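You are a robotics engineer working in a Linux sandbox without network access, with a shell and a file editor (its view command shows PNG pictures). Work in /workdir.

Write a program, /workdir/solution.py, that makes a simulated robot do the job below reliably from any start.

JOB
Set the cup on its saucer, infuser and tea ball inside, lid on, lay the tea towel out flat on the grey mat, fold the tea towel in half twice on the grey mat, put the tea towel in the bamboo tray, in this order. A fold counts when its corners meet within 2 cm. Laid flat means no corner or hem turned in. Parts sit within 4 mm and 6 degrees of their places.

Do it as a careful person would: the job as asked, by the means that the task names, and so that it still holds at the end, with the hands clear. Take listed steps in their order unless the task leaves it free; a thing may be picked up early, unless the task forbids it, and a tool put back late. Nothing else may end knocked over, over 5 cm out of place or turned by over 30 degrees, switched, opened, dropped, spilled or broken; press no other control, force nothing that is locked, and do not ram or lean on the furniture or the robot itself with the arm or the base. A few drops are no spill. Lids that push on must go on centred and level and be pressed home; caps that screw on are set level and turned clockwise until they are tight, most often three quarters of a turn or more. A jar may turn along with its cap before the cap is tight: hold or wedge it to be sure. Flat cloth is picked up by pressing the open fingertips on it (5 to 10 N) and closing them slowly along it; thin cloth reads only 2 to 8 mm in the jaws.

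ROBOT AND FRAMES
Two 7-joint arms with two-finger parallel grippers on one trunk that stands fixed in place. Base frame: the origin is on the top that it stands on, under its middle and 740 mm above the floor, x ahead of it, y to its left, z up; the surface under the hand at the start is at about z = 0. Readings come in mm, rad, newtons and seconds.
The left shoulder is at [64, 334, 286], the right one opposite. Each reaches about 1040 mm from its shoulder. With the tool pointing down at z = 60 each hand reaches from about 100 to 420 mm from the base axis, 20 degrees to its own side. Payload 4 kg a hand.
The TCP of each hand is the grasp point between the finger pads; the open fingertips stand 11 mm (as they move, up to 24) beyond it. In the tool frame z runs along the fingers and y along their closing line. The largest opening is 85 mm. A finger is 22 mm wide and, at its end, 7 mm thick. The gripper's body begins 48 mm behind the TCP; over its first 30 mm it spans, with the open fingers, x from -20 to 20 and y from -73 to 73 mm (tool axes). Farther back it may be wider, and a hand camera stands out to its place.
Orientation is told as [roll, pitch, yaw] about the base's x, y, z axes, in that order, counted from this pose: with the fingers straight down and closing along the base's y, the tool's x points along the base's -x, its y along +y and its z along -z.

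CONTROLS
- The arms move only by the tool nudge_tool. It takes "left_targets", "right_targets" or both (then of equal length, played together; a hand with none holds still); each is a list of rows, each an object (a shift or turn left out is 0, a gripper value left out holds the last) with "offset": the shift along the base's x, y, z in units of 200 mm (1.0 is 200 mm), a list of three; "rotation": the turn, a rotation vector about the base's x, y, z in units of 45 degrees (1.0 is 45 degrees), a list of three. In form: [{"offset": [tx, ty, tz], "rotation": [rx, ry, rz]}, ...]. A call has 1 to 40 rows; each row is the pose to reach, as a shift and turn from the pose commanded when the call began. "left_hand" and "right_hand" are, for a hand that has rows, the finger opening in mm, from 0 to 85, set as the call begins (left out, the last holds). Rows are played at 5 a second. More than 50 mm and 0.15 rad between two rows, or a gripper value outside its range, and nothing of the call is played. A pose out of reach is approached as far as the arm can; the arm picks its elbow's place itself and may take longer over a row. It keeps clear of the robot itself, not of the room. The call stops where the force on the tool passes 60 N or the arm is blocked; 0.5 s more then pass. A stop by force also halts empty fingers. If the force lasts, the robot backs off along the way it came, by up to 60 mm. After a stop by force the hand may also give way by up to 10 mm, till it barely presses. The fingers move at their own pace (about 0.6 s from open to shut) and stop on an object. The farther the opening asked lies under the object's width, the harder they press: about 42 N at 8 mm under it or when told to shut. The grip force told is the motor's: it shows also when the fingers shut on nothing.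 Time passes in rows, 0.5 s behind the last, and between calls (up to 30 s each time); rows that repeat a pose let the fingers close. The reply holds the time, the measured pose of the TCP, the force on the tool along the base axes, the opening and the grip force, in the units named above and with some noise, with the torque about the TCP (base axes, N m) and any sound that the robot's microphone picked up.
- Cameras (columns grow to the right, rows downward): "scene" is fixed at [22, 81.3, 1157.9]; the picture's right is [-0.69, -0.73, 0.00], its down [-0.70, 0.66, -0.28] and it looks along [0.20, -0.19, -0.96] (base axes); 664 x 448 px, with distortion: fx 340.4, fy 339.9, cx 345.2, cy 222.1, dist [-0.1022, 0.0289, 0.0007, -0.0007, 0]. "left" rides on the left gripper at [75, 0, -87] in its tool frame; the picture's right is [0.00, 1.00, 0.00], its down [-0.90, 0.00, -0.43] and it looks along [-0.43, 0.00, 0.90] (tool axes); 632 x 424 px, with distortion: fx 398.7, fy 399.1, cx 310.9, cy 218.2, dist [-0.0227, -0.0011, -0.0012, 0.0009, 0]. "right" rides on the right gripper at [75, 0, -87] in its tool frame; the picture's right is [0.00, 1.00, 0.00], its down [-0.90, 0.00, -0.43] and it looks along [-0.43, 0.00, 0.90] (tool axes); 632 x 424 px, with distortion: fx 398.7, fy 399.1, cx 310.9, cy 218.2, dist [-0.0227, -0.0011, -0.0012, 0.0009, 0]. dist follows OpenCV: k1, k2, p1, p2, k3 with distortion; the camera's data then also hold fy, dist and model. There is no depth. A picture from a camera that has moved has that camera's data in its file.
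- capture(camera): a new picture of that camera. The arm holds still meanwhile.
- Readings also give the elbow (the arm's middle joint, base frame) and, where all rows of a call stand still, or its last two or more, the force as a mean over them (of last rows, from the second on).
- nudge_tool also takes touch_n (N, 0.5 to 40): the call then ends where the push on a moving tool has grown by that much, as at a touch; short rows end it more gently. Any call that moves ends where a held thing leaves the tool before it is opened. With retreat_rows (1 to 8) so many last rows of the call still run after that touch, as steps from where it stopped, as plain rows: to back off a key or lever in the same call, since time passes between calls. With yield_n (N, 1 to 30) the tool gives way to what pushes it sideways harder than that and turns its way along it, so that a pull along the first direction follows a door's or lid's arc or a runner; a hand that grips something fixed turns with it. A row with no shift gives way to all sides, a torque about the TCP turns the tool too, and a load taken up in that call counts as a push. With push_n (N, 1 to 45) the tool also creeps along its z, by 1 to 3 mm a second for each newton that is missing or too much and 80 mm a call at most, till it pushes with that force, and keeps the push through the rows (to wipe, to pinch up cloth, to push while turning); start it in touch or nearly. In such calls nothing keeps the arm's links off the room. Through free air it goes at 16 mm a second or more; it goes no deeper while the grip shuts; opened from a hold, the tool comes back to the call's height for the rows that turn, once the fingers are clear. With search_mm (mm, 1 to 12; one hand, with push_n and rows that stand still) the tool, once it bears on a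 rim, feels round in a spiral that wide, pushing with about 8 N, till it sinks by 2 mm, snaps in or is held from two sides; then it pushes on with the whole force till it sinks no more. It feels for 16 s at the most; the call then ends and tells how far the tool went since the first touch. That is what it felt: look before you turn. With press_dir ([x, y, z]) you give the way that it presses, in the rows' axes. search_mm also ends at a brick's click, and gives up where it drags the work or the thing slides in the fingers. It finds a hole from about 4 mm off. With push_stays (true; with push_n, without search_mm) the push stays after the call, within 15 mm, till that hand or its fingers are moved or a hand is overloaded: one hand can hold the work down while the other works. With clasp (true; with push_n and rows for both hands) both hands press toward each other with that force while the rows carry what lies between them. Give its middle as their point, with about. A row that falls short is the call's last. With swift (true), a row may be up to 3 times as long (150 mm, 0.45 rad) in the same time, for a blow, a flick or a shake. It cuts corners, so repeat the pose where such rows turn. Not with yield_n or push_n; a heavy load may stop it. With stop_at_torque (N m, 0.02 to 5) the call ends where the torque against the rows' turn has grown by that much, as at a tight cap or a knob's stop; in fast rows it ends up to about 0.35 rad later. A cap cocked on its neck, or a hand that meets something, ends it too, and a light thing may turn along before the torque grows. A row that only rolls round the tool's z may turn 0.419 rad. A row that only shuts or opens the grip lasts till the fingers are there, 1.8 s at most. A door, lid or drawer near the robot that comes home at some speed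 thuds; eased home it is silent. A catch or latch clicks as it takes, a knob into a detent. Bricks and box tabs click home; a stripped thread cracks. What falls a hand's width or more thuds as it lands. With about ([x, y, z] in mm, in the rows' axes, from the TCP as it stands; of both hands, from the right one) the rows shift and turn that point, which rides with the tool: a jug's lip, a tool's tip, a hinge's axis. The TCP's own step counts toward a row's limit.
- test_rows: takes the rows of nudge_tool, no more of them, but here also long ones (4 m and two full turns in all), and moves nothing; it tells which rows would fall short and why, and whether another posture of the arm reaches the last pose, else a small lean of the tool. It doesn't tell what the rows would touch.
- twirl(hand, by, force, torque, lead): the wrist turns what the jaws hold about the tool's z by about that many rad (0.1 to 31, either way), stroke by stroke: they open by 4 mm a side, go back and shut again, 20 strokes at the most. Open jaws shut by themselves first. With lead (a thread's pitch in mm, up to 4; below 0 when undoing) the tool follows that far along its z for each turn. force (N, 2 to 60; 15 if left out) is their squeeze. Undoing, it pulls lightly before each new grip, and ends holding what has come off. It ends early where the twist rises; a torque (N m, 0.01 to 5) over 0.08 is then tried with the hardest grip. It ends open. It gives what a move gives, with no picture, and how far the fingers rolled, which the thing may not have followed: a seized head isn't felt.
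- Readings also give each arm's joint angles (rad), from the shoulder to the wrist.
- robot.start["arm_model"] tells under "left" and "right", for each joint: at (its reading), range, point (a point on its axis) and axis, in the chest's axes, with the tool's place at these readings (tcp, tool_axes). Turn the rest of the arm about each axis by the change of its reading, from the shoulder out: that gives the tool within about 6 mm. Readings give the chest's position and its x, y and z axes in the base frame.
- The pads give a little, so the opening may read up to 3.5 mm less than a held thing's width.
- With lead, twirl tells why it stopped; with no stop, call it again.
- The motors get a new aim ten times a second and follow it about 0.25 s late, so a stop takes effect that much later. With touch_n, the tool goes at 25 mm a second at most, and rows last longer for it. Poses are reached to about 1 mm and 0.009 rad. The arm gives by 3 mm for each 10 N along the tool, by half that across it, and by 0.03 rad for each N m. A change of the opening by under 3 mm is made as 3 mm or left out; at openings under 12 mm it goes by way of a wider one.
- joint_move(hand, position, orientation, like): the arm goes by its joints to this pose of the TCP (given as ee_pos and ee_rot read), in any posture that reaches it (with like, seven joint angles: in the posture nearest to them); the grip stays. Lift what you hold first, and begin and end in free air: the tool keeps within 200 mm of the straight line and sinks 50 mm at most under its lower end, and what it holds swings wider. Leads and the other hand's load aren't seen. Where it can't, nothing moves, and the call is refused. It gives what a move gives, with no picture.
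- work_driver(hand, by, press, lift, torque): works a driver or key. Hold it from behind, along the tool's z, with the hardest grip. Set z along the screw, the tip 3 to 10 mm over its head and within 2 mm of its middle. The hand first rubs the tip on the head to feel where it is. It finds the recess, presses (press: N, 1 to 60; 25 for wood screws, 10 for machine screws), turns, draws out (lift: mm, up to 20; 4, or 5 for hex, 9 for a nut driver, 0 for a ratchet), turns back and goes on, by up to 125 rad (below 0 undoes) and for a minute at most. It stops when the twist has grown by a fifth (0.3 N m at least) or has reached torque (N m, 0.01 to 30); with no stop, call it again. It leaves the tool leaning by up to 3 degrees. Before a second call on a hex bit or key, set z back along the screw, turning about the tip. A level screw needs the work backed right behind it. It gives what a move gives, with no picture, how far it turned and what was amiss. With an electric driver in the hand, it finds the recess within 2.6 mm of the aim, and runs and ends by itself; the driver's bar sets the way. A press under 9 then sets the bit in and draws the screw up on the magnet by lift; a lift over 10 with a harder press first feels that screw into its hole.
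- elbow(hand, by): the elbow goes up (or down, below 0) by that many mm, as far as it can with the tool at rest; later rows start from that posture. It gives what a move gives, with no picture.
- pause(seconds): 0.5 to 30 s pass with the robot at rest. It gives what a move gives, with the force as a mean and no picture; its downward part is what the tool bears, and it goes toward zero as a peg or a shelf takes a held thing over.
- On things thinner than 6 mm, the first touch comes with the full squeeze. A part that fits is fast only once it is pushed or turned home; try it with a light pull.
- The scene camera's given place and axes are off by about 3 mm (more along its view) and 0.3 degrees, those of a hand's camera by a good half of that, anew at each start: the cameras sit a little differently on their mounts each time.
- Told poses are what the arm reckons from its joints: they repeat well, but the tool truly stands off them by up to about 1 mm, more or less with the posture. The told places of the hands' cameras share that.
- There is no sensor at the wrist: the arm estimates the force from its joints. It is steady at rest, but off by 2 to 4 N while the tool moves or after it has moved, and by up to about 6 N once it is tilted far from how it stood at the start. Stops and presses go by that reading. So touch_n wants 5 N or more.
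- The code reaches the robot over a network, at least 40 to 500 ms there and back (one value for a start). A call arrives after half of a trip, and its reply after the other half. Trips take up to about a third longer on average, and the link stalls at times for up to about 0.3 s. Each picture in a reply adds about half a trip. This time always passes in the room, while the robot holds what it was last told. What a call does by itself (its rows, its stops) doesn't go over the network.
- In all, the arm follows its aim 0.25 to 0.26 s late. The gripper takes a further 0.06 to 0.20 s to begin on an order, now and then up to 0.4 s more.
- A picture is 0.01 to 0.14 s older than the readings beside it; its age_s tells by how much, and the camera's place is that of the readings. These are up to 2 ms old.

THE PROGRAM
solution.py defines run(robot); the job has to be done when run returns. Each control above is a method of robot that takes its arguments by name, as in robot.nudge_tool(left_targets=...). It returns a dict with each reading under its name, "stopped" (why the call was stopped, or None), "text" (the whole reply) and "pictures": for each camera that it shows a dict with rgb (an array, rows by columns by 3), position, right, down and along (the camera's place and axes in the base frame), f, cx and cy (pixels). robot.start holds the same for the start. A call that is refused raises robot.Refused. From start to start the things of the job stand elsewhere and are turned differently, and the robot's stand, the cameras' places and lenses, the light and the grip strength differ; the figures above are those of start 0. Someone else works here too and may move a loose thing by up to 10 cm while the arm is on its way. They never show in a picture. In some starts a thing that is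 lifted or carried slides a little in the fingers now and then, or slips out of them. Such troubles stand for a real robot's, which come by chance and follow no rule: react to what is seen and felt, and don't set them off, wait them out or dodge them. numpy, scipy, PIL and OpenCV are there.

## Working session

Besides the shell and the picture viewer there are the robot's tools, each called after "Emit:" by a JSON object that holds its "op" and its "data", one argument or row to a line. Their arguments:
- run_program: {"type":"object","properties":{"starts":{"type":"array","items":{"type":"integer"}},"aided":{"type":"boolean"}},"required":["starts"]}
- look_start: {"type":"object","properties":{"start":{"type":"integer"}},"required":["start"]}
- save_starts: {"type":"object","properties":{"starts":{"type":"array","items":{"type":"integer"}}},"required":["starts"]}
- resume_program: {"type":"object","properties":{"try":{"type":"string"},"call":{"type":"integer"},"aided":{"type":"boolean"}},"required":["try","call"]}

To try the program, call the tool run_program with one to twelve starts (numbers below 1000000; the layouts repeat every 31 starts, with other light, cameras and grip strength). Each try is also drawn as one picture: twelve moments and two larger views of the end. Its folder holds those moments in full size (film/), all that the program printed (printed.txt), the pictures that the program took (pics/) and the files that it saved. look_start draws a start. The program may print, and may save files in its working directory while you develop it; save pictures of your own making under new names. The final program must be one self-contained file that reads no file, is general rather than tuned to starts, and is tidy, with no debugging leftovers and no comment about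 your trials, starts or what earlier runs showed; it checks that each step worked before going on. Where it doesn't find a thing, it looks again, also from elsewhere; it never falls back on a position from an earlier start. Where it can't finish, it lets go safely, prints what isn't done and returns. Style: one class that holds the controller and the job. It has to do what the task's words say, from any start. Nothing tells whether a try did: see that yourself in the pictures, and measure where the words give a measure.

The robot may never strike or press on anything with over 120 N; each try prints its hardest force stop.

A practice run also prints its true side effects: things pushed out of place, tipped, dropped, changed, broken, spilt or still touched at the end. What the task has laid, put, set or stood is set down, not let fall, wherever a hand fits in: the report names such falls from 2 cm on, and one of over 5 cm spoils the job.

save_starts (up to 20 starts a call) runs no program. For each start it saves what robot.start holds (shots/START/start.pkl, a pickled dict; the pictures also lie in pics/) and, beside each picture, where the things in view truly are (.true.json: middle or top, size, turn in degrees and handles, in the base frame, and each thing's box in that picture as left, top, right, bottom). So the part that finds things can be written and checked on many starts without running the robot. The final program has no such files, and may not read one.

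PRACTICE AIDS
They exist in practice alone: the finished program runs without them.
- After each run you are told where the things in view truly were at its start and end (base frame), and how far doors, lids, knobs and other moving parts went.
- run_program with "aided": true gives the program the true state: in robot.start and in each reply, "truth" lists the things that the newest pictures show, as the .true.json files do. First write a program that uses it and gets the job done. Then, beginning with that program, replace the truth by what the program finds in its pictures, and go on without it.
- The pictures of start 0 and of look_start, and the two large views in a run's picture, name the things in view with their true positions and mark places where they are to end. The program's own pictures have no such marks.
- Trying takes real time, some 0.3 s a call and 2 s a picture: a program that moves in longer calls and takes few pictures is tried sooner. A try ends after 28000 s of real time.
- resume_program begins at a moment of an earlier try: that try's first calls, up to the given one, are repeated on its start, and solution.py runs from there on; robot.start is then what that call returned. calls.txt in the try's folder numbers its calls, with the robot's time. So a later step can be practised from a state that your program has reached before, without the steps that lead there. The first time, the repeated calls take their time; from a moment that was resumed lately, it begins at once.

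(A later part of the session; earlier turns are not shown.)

```bash
cd /workdir/dev; wc -l p_*.py harness.py z2.py; cat mk.sh; cat p_head.py; cat harness.py; cat z2.py
```

```text
  618 p_cloth.py
   96 p_clothvis.py
  334 p_geom.py
   86 p_head.py
  141 p_see.py
  157 p_tea.py
  109 harness.py
    9 z2.py
 1550 total
cd /workdir/dev; cat p_head.py p_geom.py p_see.py p_tea.py p_clothvis.py p_cloth.py $(ls p_more*.py 2>/dev/null) harness.py site_truth.py $1 > ../solution.py; python3 -m py_compile ../solution.py; date
"""Assemble a tea cup on its saucer, then spread, fold and put away a tea towel.

Lengths are in mm and angles in degrees, in the robot's base frame. A hand's pose
is the vector [x, y, z, yaw, pitch, roll] of its shut fingertips: pitch leans the
fingers toward the azimuth yaw (away from the hand camera) and roll leans them
along their closing line.
"""
from itertools import permutations, product

import cv2
import numpy as np
from scipy.spatial.transform import Rotation

HANDS = ("left", "right")
OTHER = {"left": "right", "right": "left"}
UP = np.array([0.0, 0.0, 1.0])

# The robot.
TOOL_DOWN = np.diag([-1.0, 1.0, -1.0])
TIP = 24.0                      # shut fingertips beyond the TCP
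WRIST = 334.0                   # wrist joint behind the fingertips
UPPER_ARM, FOREARM = 421.0, 314.0
CAMERA_PLACE = np.array([75.0, 0.0, -87.0 - TIP])
CAMERA_AXIS = np.array([-0.43, 0.0, 0.903])
OPEN = 85.0
REST = {"left": np.array([430.0, 225.0, 240.0]), "right": np.array([490.0, -535.0, 300.0])}

# Where both hands reach well, and the views that cover the table round it: hand, point, yaw, distance, pitch.
WORK = np.array([350.0, -200.0, 0.0])
VIEWS = (("left", (350, -200, 0), 135, 570, -20), ("right", (545, -430, 0), 180, 530, -12),
         ("left", (140, 30, 20), 165, 440, -12))
ELSEWHERE = np.array([[0, 0, 0], [70, 60, 0], [40, -90, 0]])

# A hue is log(R/G), log(B/G) against the mat's grey.
GREY, BAMBOO = (0.0, 0.0), (0.12, -0.39)

# The tea set; heights count from each part's foot. An edge is a ring (radius, height, rounding), with
# the rounding negative where it faces inward. "grip" is how high the fingertips go and what width they
# meet; "seat" is what the part goes on, how high its foot then is, and how much higher is a miss.
PARTS = {
    "saucer": {"radius": 52, "height": 15, "hue": (0.33, -0.08), "bright": 0, "edges": [(50.8, 12.0, 1.0)]},
    "cup": {"radius": 30, "height": 70, "hue": (-0.15, -0.04), "bright": 1,
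            "edges": [(27.7, 68.7, 2.1), (26.5, 69.3, -0.5), (19.5, 19.3, 10.0)],
            "grip": (36, 60), "seat": ("saucer", 5, 2.5)},
    "infuser": {"radius": 30, "height": 49, "hue": GREY, "bright": 1,
                "edges": [(28.5, 48.3, 1.0), (22.7, 48.4, -1.0), (19.4, 2.5, 4.0)],
                "grip": (35, 58), "seat": ("cup", 32, 4)},
    "ball": {"radius": 13, "height": 24, "hue": (-0.05, -0.32), "bright": 0, "edges": [(0.0, 12.3, 12.6)],
             "grip": (7, 24), "seat": ("infuser", 5, None)},
    "lid": {"radius": 30, "height": 30, "hue": (-0.14, -0.02), "bright": 1, "edges": [(27.8, 9.0, 2.2)],
            "grip": (16, 16), "seat": ("infuser", 42, 4)},
}
TRAY_FLOOR = 4.0
ORDER = ("cup", "infuser", "ball", "lid")

# The towel: its sides and, as shares of a side, where the first white stripe runs and how far apart they are.
LONG, SHORT = 360.0, 300.0
STRIPE, STRIPE_PITCH = 0.08, 0.12
SURE = 0.6                      # stripe score from which a tip is taken for a corner
FLAT, FLAP, NEARLY = 9.0, 11.5, 17.0            # how far a hem may fall short: flat, turned in, worth smoothing
PINCH, WIDE = 37.0, 62.0        # openings for a pinch
SIDE_LEAN, SIDE_OPENING = 58.0, 52.0            # of the hand that takes hems from the side
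OVERHANG = 18.0                 # of those hems over the table's edge


class Trouble(Exception):
    """A step did not work out."""


class TeaService:
    """The controller and the job."""

    def __init__(self, robot):
        self.robot = robot
        self.state = robot.start
        self.shoulder = {"left": np.array([60.0, 330.0, 286.0]), "right": np.array([60.0, -330.0, 286.0])}
        self.holding = set()
        self.grey = {}
        self.fixtures = [self.post([0, 0], 50, 160), self.post([0, 0], 25, 1000), self.post(self.shoulder["right"], 82, 700)]
        self.feet, self.stacked, self.missed = {}, [], []
        self.mat = self.tea_tray = self.tray = self.site = self.across = self.along = self.edge = None
        self.random = np.random.default_rng(0)

    @staticmethod
    def note(trouble):
        print(f"Trying again: {trouble}.")


import time, os, pickle, traceback
np.set_printoptions(suppress=True, precision=1, linewidth=200)
_LOG = open('log.txt', 'w')
def log(*a): print(*a, file=_LOG, flush=True)
_Q = np.sqrt(.5)
def UV(p): return np.array([_Q*(p[0]-p[1]), _Q*(p[0]+p[1]), p[2]])
def WW(u, v, z=0): return np.array([_Q*(u+v), _Q*(v-u), z])
class Dev(TeaService):
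    def __init__(s, robot):
        s.n = 0; s.tr = robot.start.get('truth'); s.k = 0; s.things = {}; s.T0=time.time()
        s.note_truth(robot.start)
        super().__init__(robot)
        if 'left_ee_pos' not in s.state: s.command('pause', seconds=.5)
    def note_truth(s, r):
        for x in r.get('truth') or []: s.things[x['name']] = x
    def command(s, name, **k):
        t = time.time(); r = super().command(name, **k); s.n += 1; s.note_truth(r)
        if name == 'capture':
            x = s.things.get('tea towel')
            log(f'#{s.n} cap', k['camera'], *([[UV(c).round().astype(int).tolist() for c in x['own_corners']], x['lies_open'], x['top_z']] if x and r.get('truth') else []))
        else:
            ex = [l[:90] for l in r['text'].split('\n') if not l.startswith(('left', 'right', 'chest', 'time'))]
            hs = [h for h in HANDS if h+'_targets' in k or k.get('hand') == h]
            if name in ('joint_move', 'elbow'): ex.append(r[k['hand']+'_joint angles'])
            log(f"#{s.n} t={r.get('time_s')}", name if name!='nudge_tool' else '', *[f"{h[0].upper()}{UV(s.pose(h))} tw{s.twist(h,s.pose(h)):.0f} {s.pose(h)[4:].round()} w{s.width(h)} F{np.array(r[h+'_wrist_force']).round().astype(int)}" +(f" E{UV(r['right_elbow']).round()}" if h=='right' else '') for h in hs], *ex)
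        return r
    def move(s, *a, **k):
        r = super().move(*a, **k)
        if r == 'fell short': log('   FELL SHORT', {h: UV(np.atleast_2d(p)[-1]) for h, p in a[0].items()}, {h: s.state[h+'_joint angles'] for h in a[0]})
        return r
    def see_towel(s, picture, around, *a, **k):
        t = super().see_towel(picture, around, *a, **k); s.k += 1
        if t:
            im, seen, org = s.top_view(picture, "rgb", [t['centre'][0], t['centre'][1], 2], 270)
            im = im[:, :, ::-1].copy(); im[~seen] //= 2
            px = lambda p: tuple((p-org)[:2].round().astype(int).tolist())
            x = s.things.get('tea towel'); cs = np.array(x['own_corners']) if x else np.zeros((0, 3))
            for c in cs: cv2.circle(im, px(c), 6, (0, 0, 255), 1)
            im = im[::-1].copy()
            for tip in t['tips']:
                q = px(tip['point']); q = (q[0], im.shape[0]-1-q[1]); cv2.circle(im, q, 2, (0, 255, 0), -1)
                if tip['odds'] > -1.2: cv2.putText(im, f"{tip['odds']:.1f}", q, 0, .6, (0, 255, 255), 2)
            cv2.imwrite(f'v{s.k:02d}_{s.n}.png', im)
            pickle.dump(dict(picture={k: v for k, v in picture.items() if k != 'tones'}, around=around, cs=cs, open=x and x['lies_open']), open(f'v{s.k:02d}_{s.n}.pkl', 'wb'))
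            log('   seen', s.k, 'whole', t['whole'], 'area %.3f' % (t['area']/LONG/SHORT), [(UV(p['point'])[:2].round().astype(int).tolist(), round(float(p['score']), 2)) for p in t['tips'] if p['score'] > .35])
        return t
    def truth_site(s):
        T = {x['name']: x for x in pickle.load(open('/workdir/dev/truths.pkl', 'rb'))[int(os.getcwd().split('start')[-1]) % 31]}
        s.across = s.heading(-45); s.along = s.heading(45)
        s.mat = s.block(T['grey mat']['top'], 135, (430, 270), 0, 0)
        s.tray = s.block(T['bamboo tray']['centre'], T['bamboo tray']['yaw'], (120, 120), 18, 28)
        c = np.mean([T[n]['centre'] for n in ('tall tea cup', 'tea ball')], 0); sa = np.array(T['wooden saucer']['centre'])
        lo = max(UV(sa)[0]+52, UV(c)[0]+115); hi = UV(s.tray['centre'])[0]-124
        s.site = WW((lo+hi)/2, UV(s.mat['centre'])[1]+270-196); log('site', UV(s.site))
        s.tea_tray = s.block(c, T['tall tea cup']['yaw'], (100, 100), 10, 14); s.feet = {'saucer': sa*[1,1,0], 'lid': np.r_[sa[:2], 79]}
        s.mat_edge = (s.mat['centre']-s.site)@s.along+270; s.edge = s.mat_edge+20; s.free_side = (s.tea_tray['centre']-s.site)@s.across+110
        import json; s.grey = s.grey or {}
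    def check_fold(s, t, w, *a):
        import sys; who = sys._getframe(1).f_code.co_name
        if t: f = s.frame(t); log('   fold size', f[3], 'fill %.3f' % (t['area']/f[3].prod()), 'at', UV(f[0]), 'az %.1f' % s.azimuth(f[1]))
        x = s.things.get('tea towel')
        if x and s.tr and t:
            c = np.array(x['own_corners'])[getattr(s, 'roles', [0,1,2,3])]; e = np.linalg.norm(c[:, None]-c[None], axis=-1)
            if who == 'fold_once' or w[0] > 250: d = np.array([c[0]-c[1], c[3]-c[2]])@np.array([f[1], f[2], UP]).T; m = max(e[0, 1], e[2, 3])
            else: B = [f[1], -f[2]]; d = (c-c.mean(0)*[1,1,0])@np.array(B+[UP]).T; m = e.max()
            log('   TRUE', who, 'spread', round(m), d.T.round().astype(int).tolist(), x['lies_open'], x['top_z'])
        return super().check_fold(t, w, *a)
    def lies_flat(s, t, slack):
        r = super().lies_flat(t, slack); x = s.things.get('tea towel')
        if s.state['time_s'] > getattr(s, 'LIMIT', 1e9) and slack != FLAT: raise Trouble('time')
        if t['area'] > .85*LONG*SHORT:
            f = s.frame(t); c = s.corners(t); true = ''
            if x and s.tr:
                cs = np.array(x['own_corners']); k = [np.argmin(s.gap(cs, p)) for p in c]; s.roles = [k[i] for i in (3, 0, 1, 2)]
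                true = ' '.join('%d/%d' % ((p-cs[i])@s.unit(p-f[0]), cs[i][2]) for p, i in zip(c, k))
            log('   FLAT?' if slack == FLAT else '   near?', r, x and x['lies_open'], s.gap(c, np.roll(c, -1, 0)).round(), UV(f[0]-s.site)[:2].round(), 'az %.0f' % s.azimuth(f[1]), 'shear %.1f' % (57.3*s.unit([-1,1,1,-1]@c)@s.unit([-1,-1,1,1]@c)), 'gaps', s.gap(c[:, None], t['outline']).min(1).round(), true)
        return r
    def see_part(s, picture, name, near, reach, loose=False):
        N = {'saucer':'wooden saucer','cup':'tall tea cup','infuser':'tea infuser','ball':'tea ball','lid':'tea cup lid'}
        r = super().see_part(picture, name, near, reach, loose); x = s.things.get(N[name])
        log('   see', name, reach, 'at', r[0], 'tilt %.1f match %.2f' % r[1:], 'err', x and r[0]-np.r_[x['centre'][:2], x['centre'][2]-PARTS[name]['height']/2], x and x['tilt'])
        return r
    def plan_site(s):
        super().plan_site(); log('site', UV(s.site), 'az %.1f' % s.azimuth(s.across), 'mat', UV(s.mat['centre']), 'tray', UV(s.tray['centre']), s.tray['yaw'])
    V = dict(tilt=15, dip=0, off=12, roff=1, open=16, lean=62, hang=112, low=10, roll=25, in_l=40, in_r=10, narrow=24, allowed=(4.5, 4.5, 5.5, 7, 16)); PROBE = False
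    def again(s): log('!! GOOD'); return s.state['time_s'] < getattr(s, 'AGAIN', 0)
    def probe(s, what, look=True):
        if not look: log('   PROBE', what)
        elif s.PROBE:
            s.capture('left' if 'left' in s.holding else 'right'); x = s.things['tea towel']; (print if s.PROBE is True else log)('   PROBE', what, s.n, *[f"{h[0]}{s.width(h)} {UV(s.pose(h)).round()}" for h in sorted(s.holding)], [UV(c).round().astype(int).tolist() for c in np.array(x['own_corners'])[getattr(s, 'roles', [0,1,2,3])]])
    def note(s, t): log('!! trouble', t)
def traced(*names):
    for n in names:
        def wrap(f, n=n):
            def g(s, *a, **k):
                log('>>', n, *[x for x in a if isinstance(x, (str, int, float))]); r = f(s, *a, **k)
                if isinstance(r, (bool, float, np.floating, np.bool_)): log('<<', n, r)
                return r
            return g
        if hasattr(Dev, n): setattr(Dev, n, wrap(getattr(Dev, n)))
def run(robot):
    s = Dev(robot)
    try: experiment(s)
    except Exception: log(traceback.format_exc()); print('EXC', traceback.format_exc()[-300:])
    log('real', round(time.time()-s.T0))
traced('smooth_corners')
traced('find_parts','pick_up','set_down','put_back','check_stack','line_up','drag_by_corner','stretch_and_lay','pinch','pull_taut','lay_for_next_corner','lay_by_hem','search_towel','fold_once','fold_again','lay_in_tray','second_corner','best_hem_hold','take_open_hem','catch_flap')
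def experiment(s):
    n=int(os.getcwd().split('start')[-1]); s.PROBE=2
    k=[125,129,131,134,136,145,157,163,155,175,180,183].index(n)
    s.V=dict(s.V,tilt=[13.5,15.5,18][k%3],dip=[0,8][k%2]); log('>> variant',s.V['tilt'],s.V['dip'])
    s.LIMIT=240; s.survey_table(); s.find_parts()
    try:
        s.plan_site(); t=s.spread_towel(s.search_towel()); s.lay_in_tray(s.fold_again(s.fold_once(t)))
    except Trouble as t: s.note(t); s.put_down_towel()
    log('DONE',s.state['time_s'])
```

```bash
cd /workdir/dev; cat p_geom.py; cat p_see.py
```

```text
    # ------------------------------------------------------------------ geometry

    @staticmethod
    def azimuth(d):
        return np.degrees(np.arctan2(d[1], d[0]))

    @staticmethod
    def heading(angle):
        return np.array([np.cos(np.radians(angle)), np.sin(np.radians(angle)), 0.0])

    @staticmethod
    def wrapped(angle):
        return (angle + 180) % 360 - 180

    @staticmethod
    def unit(d):
        return d / max(np.linalg.norm(d), 1e-9)

    @staticmethod
    def cross(a, b):
        return a[..., 0] * b[..., 1] - a[..., 1] * b[..., 0]

    @staticmethod
    def gap(a, b):
        """Distance seen from above."""
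        return np.hypot(a[..., 0] - b[..., 0], a[..., 1] - b[..., 1])

    @staticmethod
    def axes(pose):
        """The tool's axes, as columns."""
        turn = Rotation.from_euler("z", pose[3], degrees=True)
        lean = Rotation.from_rotvec([pose[5], -pose[4], 0.0], degrees=True)
        return (turn * lean).as_matrix() @ TOOL_DOWN

    @staticmethod
    def fingers(pose):
        """The direction in which the fingers point, for one pose or many."""
        yaw, pitch, roll = np.radians(pose[..., 3]), np.radians(pose[..., 4]), np.radians(pose[..., 5])
        lean = np.hypot(pitch, roll)
        k = np.sinc(lean / np.pi)
        return np.stack([k * (pitch * np.cos(yaw) - roll * np.sin(yaw)),
                         k * (pitch * np.sin(yaw) + roll * np.cos(yaw)), -np.cos(lean)], -1)

    def bearing(self, hand, point):
        return self.azimuth(point[:3] - self.shoulder[hand])

    def twist(self, hand, pose):
        """Yaw counted from the arm's own direction; the wrist has its stops at 0 and 360."""
        return pose[3] - self.bearing(hand, pose)

    def make_pose(self, hand, point, yaw, pitch=0.0, roll=0.0):
        bearing = self.bearing(hand, point)
        return np.array([*point[:3], bearing + (yaw - bearing) % 360, pitch, roll])

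    def in_reach(self, hand, pose):
        """Whether elbow and wrist stay inside their ranges, for one pose or many."""
        along = self.fingers(pose)
        wrist = pose[..., :3] - WRIST * along - self.shoulder[hand]
        span, out = np.linalg.norm(wrist, axis=-1), np.hypot(wrist[..., 0], wrist[..., 1])
        bend = np.arccos(np.clip((FOREARM ** 2 + span ** 2 - UPPER_ARM ** 2) / (2 * FOREARM * span), -1, 1))
        slope = np.arctan2(wrist[..., 2], out) - bend
        outward = (wrist[..., :2] * along[..., :2]).sum(-1) / out
        straightness = outward * np.cos(slope) + along[..., 2] * np.sin(slope)
        return (span > 266) & (span < 710) & (straightness > np.cos(np.radians(108)))

    def eased(self, hand, pose):
        """The pose, turned and leaned as little as it takes to bring it into reach."""
        pose = pose.copy()
        pose[3] = self.bearing(hand, pose) + np.clip(self.twist(hand, pose), 22, 338)
        outward = self.heading(-self.twist(hand, pose))[:2]
        leans = np.arange(0, 80, 0.5)
        tries = np.tile(pose, (2 * len(leans), 1))
        tries[:, 4:] += np.stack([leans, -leans], 1).reshape(-1, 1) * outward
        return tries[np.argmax(self.in_reach(hand, tries))]

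    @staticmethod
    def shifted(pose, shift):
        return pose + np.r_[shift, 0.0, 0.0, 0.0]

    # -------------------------------------------------------------------- motion

    def command(self, name, **arguments):
        reply = getattr(self.robot, name)(**arguments)
        if "left_ee_pos" in reply:
            self.state = reply
        return reply

    def describe(self, tip, turn, rough):
        """The pose for a place and a rotation from the tool's zero, with the yaw that is nearest to a rough one."""
        x, y, z, w = turn.as_quat()
        yaw = 2 * np.degrees(np.arctan2(z, w))
        lean = (Rotation.from_euler("z", -yaw, degrees=True) * turn).as_rotvec(degrees=True)
        return np.r_[tip, rough + self.wrapped(yaw - rough), -lean[1], lean[0]]

    def pose(self, hand):
        turn = Rotation.from_euler("xyz", self.state[hand + "_ee_rot"])
        tip = np.array(self.state[hand + "_ee_pos"]) - TIP * turn.apply(UP)
        wound = np.degrees(sum(self.state[hand + "_joint angles"][4::2])) * (1 if hand == "right" else -1)
        return self.describe(tip, turn, self.bearing(hand, tip) + 180 + wound)

    def width(self, hand):
        return self.state[hand + "_gripper_width"]

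    def rows_through(self, paths, step, rigid):
        """Poses, one for each row and hand, that lead through the given waypoints in step."""
        rows = {hand: [self.pose(hand)] for hand in paths}
        for leg in range(max(len(path) for path in paths.values())):
            ends = {hand: path[min(leg, len(path) - 1)] for hand, path in paths.items()}
            if not rigid:
                ends = {hand: self.eased(hand, end) for hand, end in ends.items()}
            count = 1
            while True:
                pieces, worst = {}, 0.0
                for hand, end in ends.items():
                    piece = list(np.linspace(rows[hand][-1], end, count + 1))
                    if not rigid:
                        piece[1:-1] = [self.eased(hand, pose) for pose in piece[1:-1]]
                    change = np.diff(piece, axis=0)
                    tcp = np.array(piece)[:, :3] - TIP * self.fingers(np.array(piece))
                    turn = np.hypot(np.abs(change[:, 3]), np.linalg.norm(change[:, 4:], axis=1))
                    worst = max(worst, np.linalg.norm(np.diff(tcp, axis=0), axis=1).max() / step, turn.max() / 7.8)
                    pieces[hand] = piece[1:]
                if worst <= 1:
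                    break
                if count > 150:
                    raise Trouble("no smooth way for the arm")
                count = max(count + 1, int(count * min(worst, 8)))
            for hand, piece in pieces.items():
                rows[hand] += piece
        return rows

    def move(self, paths, step=47.0, opening=None, hold=0, rigid=False, **options):
        """Lead each hand through its waypoints. Returns why the move was stopped, if it was.

        Unless rigid is set, a hand may lean a little to keep within reach.
        """
        paths = {hand: list(np.atleast_2d(path)) for hand, path in paths.items()}
        rows = {hand: poses + poses[-1:] * hold for hand, poses in self.rows_through(paths, step, rigid).items()}
        for first in range(0, max(len(poses) for poses in rows.values()) - 1, 40):
            arguments, goals = dict(options), {}
            for hand, poses in rows.items():
                frames = [self.axes(pose) for pose in poses[first:first + 41]]
                tcps = [pose[:3] - TIP * frame[:, 2] for pose, frame in zip(poses[first:], frames)]
                arguments[hand + "_targets"] = [
                    {"offset": ((tcp - tcps[0]) / 200).tolist(),
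                     "rotation": (Rotation.from_matrix(frame @ frames[0].T).as_rotvec(degrees=True) / 45).tolist()}
                    for tcp, frame in zip(tcps[1:], frames[1:])]
                goals[hand] = poses[first + len(frames) - 1]
                if opening is not None:
                    arguments[hand + "_hand"] = float(opening)
            stopped = self.command("nudge_tool", **arguments)["stopped"]
            if stopped:
                return stopped
            if "push_n" not in options and any(
                    np.linalg.norm(self.pose(hand)[:3] - goal[:3]) > 12 for hand, goal in goals.items()):
                return "fell short"
        return None

    def go(self, paths, **options):
        """A move that has to arrive."""
        stopped = self.move(paths, **options)
        if stopped:
            raise Trouble(stopped)

    def grip(self, hands, opening, **options):
        self.move({hand: self.pose(hand) for hand in hands}, opening=opening, rigid=True, **options)

    def raised(self, hand, height):
        """The hand's present pose, but at least that high."""
        pose = self.pose(hand)
        pose[2] = max(pose[2], height)
        return pose

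    def take_posture(self, hand, pose, wrist=1.2):
        """Go to a pose by the joints: the elbow above the line from shoulder to wrist, the wrist bent about so."""
        axes, mirror = self.axes(pose), 1 if hand == "right" else -1
        line = pose[:3] - WRIST * axes[:, 2] - self.shoulder[hand]
        span = min(np.linalg.norm(line), UPPER_ARM + FOREARM)
        rise = np.arccos((UPPER_ARM ** 2 + span ** 2 - FOREARM ** 2) / (2 * UPPER_ARM * span))
        elbow = np.arccos((span ** 2 - UPPER_ARM ** 2 - FOREARM ** 2) / (2 * UPPER_ARM * FOREARM))
        like = [mirror * np.radians(self.azimuth(line)), np.arccos(line[2] / span) - rise, 0.0, elbow, 0.0, wrist,
                mirror * np.radians(self.twist(hand, pose) - 180)]
        self.command("joint_move", hand=hand, position=(pose[:3] - TIP * axes[:, 2]).tolist(),
                     orientation=Rotation.from_matrix(axes @ TOOL_DOWN).as_euler("xyz").tolist(), like=np.array(like).tolist())

    def straighten(self, hand):
        """Bring a wandering elbow back up."""
        if abs(self.state[hand + "_joint angles"][2]) > 0.7:
            try:
                self.take_posture(hand, self.pose(hand))
            except self.robot.Refused:
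                self.command("elbow", hand=hand, by=200)

    # ------------------------------------------------------------- keeping clear

    def hand_shape(self, pose, opening):
        """Centres and radii of balls that cover the fingers, the camera and the wrist."""
        half = opening / 2
        paired = ((0, half + 3, -12, 12), (0, half + 8, -34, 14), (0, half / 2 + 34, -64, 21),
                  (0, 42, -98, 30), (78, 30, -115, 28))
        balls = np.array([[x, side * y, z, radius] for x, y, z, radius in paired for side in (1, -1)]
                         + [[0, 0, -back, 48] for back in (160, 220, 280, WRIST)])
        return pose[:3] + balls[:, :3] @ self.axes(pose).T, balls[:, 3]

    def outside(self, thing, points):
        """How far points lie outside a thing's footprint, a rectangle with rounded corners."""
        offset = points - thing["centre"]
        local = np.stack([offset @ self.heading(thing["yaw"] + turn) for turn in (0, 90)], -1)
        excess = np.abs(local) - thing["half"] + thing["rounding"]
        return np.linalg.norm(np.maximum(excess, 0), axis=-1) + np.minimum(excess.max(-1), 0) - thing["rounding"]

    def clearance(self, pose, opening, things):
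        """The least distance between a hand and any of the things; of the bamboo tray only the rim counts."""
        centres, radii = self.hand_shape(pose, opening)
        room = []
        for thing in things:
            beside = self.outside(thing, centres)
            beside = np.maximum(beside, -beside - 8 if thing is self.tray else 0)
            room.append(np.hypot(np.maximum(beside, 0), np.maximum(centres[:, 2] - thing["top"], 0)) - radii)
        return np.min(room)

    def between_hands(self, poses, opening):
        (first, radii), (second, others) = (self.hand_shape(pose, opening) for pose in poses)
        return (np.linalg.norm(first[:, None] - second, axis=-1) - radii[:, None] - others).min()

    def cleared(self, hand, pose, opening):
        """The pose, leaned as little as it takes to keep the hand off the things around."""
        for lean in range(0, 36, 7):
            tries = [pose + np.r_[0, 0, 0, 0, lean * self.heading(way)[:2]] for way in range(0, 360, 45)]
            room = [self.clearance(one, opening, self.obstacles()) if self.in_reach(hand, one) else -1 for one in tries]
            if max(room) > 3:
                return tries[np.argmax(room)]
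        return pose

    @staticmethod
    def block(centre, yaw, half, rounding, top):
        return {"centre": np.r_[centre[:2], 0.0], "yaw": yaw, "half": np.array(half), "rounding": rounding, "top": top}

    def post(self, centre, radius, top):
        return self.block(centre, 0.0, radius, radius, top)

    def obstacles(self, but=None):
        """What the hands have to keep off, as far as it has been seen."""
        parts = [self.post(foot, PARTS[name]["radius"], foot[2] + PARTS[name]["height"])
                 for name, foot in self.feet.items() if name != but]
        return self.fixtures + parts + [tray for tray in (self.tea_tray, self.tray) if tray]

    def rest_pose(self, hand):
        """Where a hand waits, out of the other's way and sight."""
        return self.make_pose(hand, REST[hand], self.bearing(hand, REST[hand]) + 180)

    def way_up(self, hand):
        """A pose above the hand's present one; the left hand also draws away from the right arm's base."""
        away = self.pose(hand)[:3] - self.shoulder["right"]
        room = max(0, 220 - np.hypot(*away[:2])) if hand == "left" else 0
        return self.shifted(self.raised(hand, 160), room * self.unit(away * [1, 1, 0]))

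    def retire(self, hand):
        return [self.way_up(hand), self.rest_pose(hand)]

    # ------------------------------------------------------------------- cameras

    def capture(self, camera):
        """A new picture, with a mask of what it shows of the room: all but the fingers."""
        picture = dict(self.command("capture", camera=camera)["pictures"][camera])
        picture["seen"] = np.pad(np.ones(np.array(picture["rgb"].shape[:2]) - 4, np.float32), 2)
        if camera in HANDS:
            pose, inner = self.pose(camera), self.width(camera) / 2 - 1
            tips = -13 * (self.width(camera) / OPEN) ** 3 + 2
            finger = np.array([[x, y, z] for x in (-13, 13)
                               for y, z in ((inner, tips), (inner + 11, tips), (inner, -65), (inner + 55, -65))])
            for side in (1, -1):
                outline = self.project(picture, pose[:3] + (finger * [1, side, 1]) @ self.axes(pose).T)
                cv2.fillConvexPoly(picture["seen"], cv2.convexHull(outline.astype(np.int32)), 0)
        red, green, blue = cv2.split(np.log(cv2.GaussianBlur(picture["rgb"].astype(np.float32), (0, 0), 0.7) + 8))
        picture["tones"] = cv2.merge([red - green, blue - green, green])
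        if camera not in self.grey:
            tones, seen, _ = self.top_view(picture, "tones", WORK, 180, 3)
            self.grey[camera] = np.median(tones[seen], 0)
        picture["grey"] = self.grey[camera]
        picture["tones"] -= picture["grey"]
        return picture

    @staticmethod
    def project(picture, points):
        """Pixel places of points of the base frame."""
        ray = points - picture["position"]
        depth = np.maximum(ray @ picture["along"], 1e-3)
        x = np.clip(ray @ picture["right"] / depth, -1.5, 1.5)
        y = np.clip(ray @ picture["down"] / depth, -1.5, 1.5)
        k1, k2, p1, p2, k3 = picture.get("dist", np.zeros(5))
        r2 = x * x + y * y
        radial = 1 + r2 * (k1 + r2 * (k2 + r2 * k3))
        column = picture["f"] * (x * radial + 2 * p1 * x * y + p2 * (r2 + 2 * x * x)) + picture["cx"]
        row = picture.get("fy", picture["f"]) * (y * radial + p1 * (r2 + 2 * y * y) + 2 * p2 * x * y) + picture["cy"]
        return np.stack([column, row], -1)

    @staticmethod
    def sample(image, places):
        places = places.astype(np.float32)
        return cv2.remap(image, places[..., 0], places[..., 1], cv2.INTER_LINEAR)

    def top_view(self, picture, layer, centre, half, scale=1.0):
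        """The level plane through centre, as seen from above, and which part of it the picture shows.

        Returns the image, the mask and the place of the image's first pixel; columns run along x
        and rows along y, scale mm each.
        """
        origin = np.asarray(centre, float) - [half, half, 0]
        count = int(2 * half / scale)
        x, y = np.meshgrid(*[np.arange(0, count + 4, 4) * scale] * 2)
        coarse = self.project(picture, origin + np.stack([x, y, 0 * x], -1)).astype(np.float32)
        pixels = self.sample(coarse, np.stack(np.meshgrid(*[np.arange(count) / 4] * 2), -1))
        return self.sample(picture[layer], pixels), self.sample(picture["seen"], pixels) > 0.5, origin

    def view_pose(self, hand, point, yaw, distance, pitch):
        """A pose from which the point shows in the middle of the picture's unhidden part."""
        pose = self.make_pose(hand, point, yaw, pitch)
        sight = self.unit(CAMERA_AXIS + [0.06, 0.0, 0.03])
        for _ in range(8):
            pose[:3] = point - self.axes(pose) @ (CAMERA_PLACE + distance * sight)
            pose = self.eased(hand, pose)
        return pose

    def look(self, hand, point, yaw, distance, pitch=-12):
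        """A picture of the point from one hand, while the other hand waits or keeps its hold."""
        goals = {hand: self.view_pose(hand, point, yaw, distance, pitch)}
        if OTHER[hand] not in self.holding:
            goals[OTHER[hand]] = self.rest_pose(OTHER[hand])
        if min(self.pose(free)[2] for free in goals) < 150:
            self.move({free: self.way_up(free) for free in goals})
        self.move(goals, opening=OPEN)
        return self.capture(hand)

    # --------------------------------------------------------------- seeing things

    def likeness(self, tones, hue):
        """How well tones fit a hue, however deep or pale it shows, from 0 to 1."""
        depth = np.hypot(*hue)
        if depth == 0:
            return np.exp(-(tones[..., :2] ** 2).sum(-1) / 0.11 ** 2)
        along, aside = tones[..., :2] @ hue / depth, self.cross(tones, np.array(hue)) / depth
        return np.clip(2 * along / depth - 0.3, 0, 1) * np.exp(-(aside / 0.11) ** 2)

    def find_rectangle(self, pictures, likeness, size, top):
        """The block of that size whose border best fits a likeness of tones, or None."""
        scale, band, votes = 2.5, 12, 0.0
        for picture in pictures:
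            tones, seen, origin = self.top_view(picture, "tones", WORK + top * UP, 720, scale)
            votes = votes + seen * (likeness(tones) - 0.5)
        votes = np.clip(votes, -0.5, 0.5).astype(np.float32)
        reach = int((np.hypot(*size) / 2 + band) / scale)
        x, y = np.meshgrid(*[np.arange(-reach, reach + 1) * scale] * 2)

        def match(yaw):
            beyond = self.outside(self.block([0, 0], yaw, np.array(size) / 2, 14, top), np.stack([x, y, 0 * x], -1))
            kernel = -np.clip(beyond / scale, -1, 1) * (np.abs(beyond) < band)
            _, score, _, place = cv2.minMaxLoc(cv2.filter2D(votes, -1, 2 * kernel / np.abs(kernel).sum(),
                                                            borderType=cv2.BORDER_CONSTANT))
            return score, yaw, place

        yaw = max(map(match, range(0, 90 if size[0] == size[1] else 180, 5)))[1]
        score, yaw, place = max(map(match, yaw + np.arange(-3, 3.1, 0.5)))
        return self.block(origin[:2] + scale * np.array(place), yaw, np.array(size) / 2, 14, top) if score > 0.3 else None

    def find_tray(self, pictures):
        return self.find_rectangle(pictures, lambda tones: self.likeness(tones, BAMBOO), (240, 240), 28)

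    def outline_match(self, picture, part, places, blur):
        """How well a part's outlines show in the picture, for each place [x, y, z of its top, tilt].

        The tilt, in radians, is about the picture's right; blur is how far off an edge may be, in mm.
        """
        ways = np.array([self.heading(angle) for angle in np.arange(0, 360, 7.5)])
        middle, points, normals = places[:, :3].mean(0), [], []
        for radius, height, rounding in part["edges"]:
            ring = radius * ways + (height - part["height"]) * UP
            normal = np.cross(np.cross(UP, ways), picture["position"] - middle - ring)
            normal /= np.linalg.norm(normal, axis=1, keepdims=True)
            points.append(ring + rounding * normal)
            normals.append(np.sign(rounding) * normal)
        points, normals = np.concatenate(points), np.concatenate(normals)
        points = places[:, None, :3] + points + places[:, 3, None, None] * np.cross(picture["right"], points)
        inner, outer = (self.sample(picture["tones"], self.project(picture, points + side * blur * normals))
                        for side in (-1, 1))
        step = (inner - outer) @ np.r_[2 * self.unit(np.array(part["hue"])), part["bright"]]
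        seen = self.sample(picture["seen"], self.project(picture, points))
        return (seen * self.likeness(inner, part["hue"]) * np.tanh(np.maximum(step, 0) / 0.4)).mean(1)

    def see_part(self, picture, name, near, reach, loose=False):
        """Where a part of the tea set shows within reach of a place of its foot: (foot, tilt, match).

        Only a loose part, one in the fingers, may be tilted.
        """
        part = PARTS[name]
        x, y = (axis.ravel() for axis in np.meshgrid(*[np.arange(-reach, reach + 1, 2 + reach / 150)] * 2))
        places = np.r_[near + part["height"] * UP, 0] + np.c_[x, y, 0 * x, 0 * x]
        chunks = np.array_split(places, 1 + len(places) // 2000)
        best = places[np.argmax(np.concatenate([self.outline_match(picture, part, chunk, 2.2) for chunk in chunks]))]
        ray = best[:3] - picture["position"]
        pixel = np.linalg.norm(ray) / picture["f"]
        places = best + self.random.normal(size=(500, 4)) * [1.5, 1.5, 1.5, 0.04 * loose]
        places[:, :3] += self.random.normal(size=(500, 1)) * 4 * self.unit(ray)
        for blur in np.geomspace(2.0, 1.2 * pixel, 9):
            match = self.outline_match(picture, part, places, blur)
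            elite = places[np.argsort(match)[-50:]]
            best = elite.mean(0)
            places = best + self.random.normal(size=(300, 50)) @ (elite - best) * 1.15 / np.sqrt(50)
        turned = np.cross(picture["right"], UP) * best[3]
        return best[:3] - part["height"] * (UP + turned), np.degrees(best[3]), match.max()

    def on_stack(self, name):
        return name in self.feet and self.feet[name][2] > TRAY_FLOOR

    def spot_part(self, picture, name, near, reach, least):
        """The foot of a standing part, if it shows at least that well. A part on the stack keeps its height."""
        foot, _, match = self.see_part(picture, name, near, reach)
        if match < least:
            return None
        floor = near[2] if self.on_stack(name) else TRAY_FLOOR * (self.outside(self.tea_tray, foot) < 0)
        ray = foot + PARTS[name]["edges"][0][1] * UP - picture["position"]
        return foot + ray * (floor - foot[2]) / ray[2]

    # ---------------------------------------------------------- finding the things

    def survey_table(self):
        """Look over the table, from other places if need be, for the mat and the two trays."""
        pictures = []
        for shift in ELSEWHERE:
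            pictures += [self.look(hand, point + shift, *view) for hand, point, *view in VIEWS]
            self.mat = self.find_rectangle(pictures, lambda tones: self.likeness(tones, GREY), (860, 540), 0)
            self.tea_tray = self.find_rectangle(pictures, lambda tones: np.clip(-0.6 - 2 * tones[..., 2], 0, 1), (200, 200), 14)
            self.tray = self.find_tray(pictures)
            if self.mat and self.tea_tray and self.tray:
                return
        raise Trouble("the mat and the trays are not all to be seen")

    def find_parts(self):
        """Find the saucer and the parts that are not on it yet, looking round the tea tray for as long as one is missing."""
        missing = [name for name in PARTS if not self.on_stack(name)]
        for shift in (*ELSEWHERE, [200, -200, 0]):
            middle = self.tea_tray["centre"] + [-40, -70, 0] + shift
            picture = self.look("left", middle, 165, 440)
            for name in missing[:]:
                least = 0.2 if name == "saucer" else 0.4
                foot = self.spot_part(picture, name, middle + TRAY_FLOOR * UP, 270, least)
                if foot is not None:
                    self.note_place(name, foot)
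                    missing.remove(name)
            if not missing:
                return
        raise Trouble(f"the {missing[0]} is not to be seen standing")

    def note_place(self, name, foot):
        """Keep where a part stands; the saucer and what is stacked on it move together."""
        stack = ["saucer", *filter(self.on_stack, ORDER)]
        if name in stack and name in self.feet:
            shift = (foot - self.feet[name]) * [1, 1, 0]
            self.feet.update({other: self.feet[other] + shift for other in stack})
        else:
            self.feet[name] = foot

    def plan_site(self):
        """Choose where the towel is to lie: at the mat's far edge, midway between the tea set and the bamboo tray."""
        self.across = self.heading(self.mat["yaw"])
        self.across *= np.sign(self.across @ (self.tray["centre"] - self.tea_tray["centre"]))
        self.along = np.cross(UP, self.across)
        far = self.mat["centre"] + (self.mat["half"][1] - LONG / 2 - 16) * self.along
        x, y = np.meshgrid(*[np.linspace(-1, 1, 25)] * 2)
        cloth = far + np.c_[x.ravel(), y.ravel()] * [SHORT / 2, LONG / 2] @ [self.across, self.along]
        shift = max(range(-200, 201, 4), key=lambda shift: min(
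            self.outside(thing, cloth + shift * self.across).min() for thing in self.obstacles()))
        self.site = far + shift * self.across
        self.edge = LONG / 2 + 16 + 20
```

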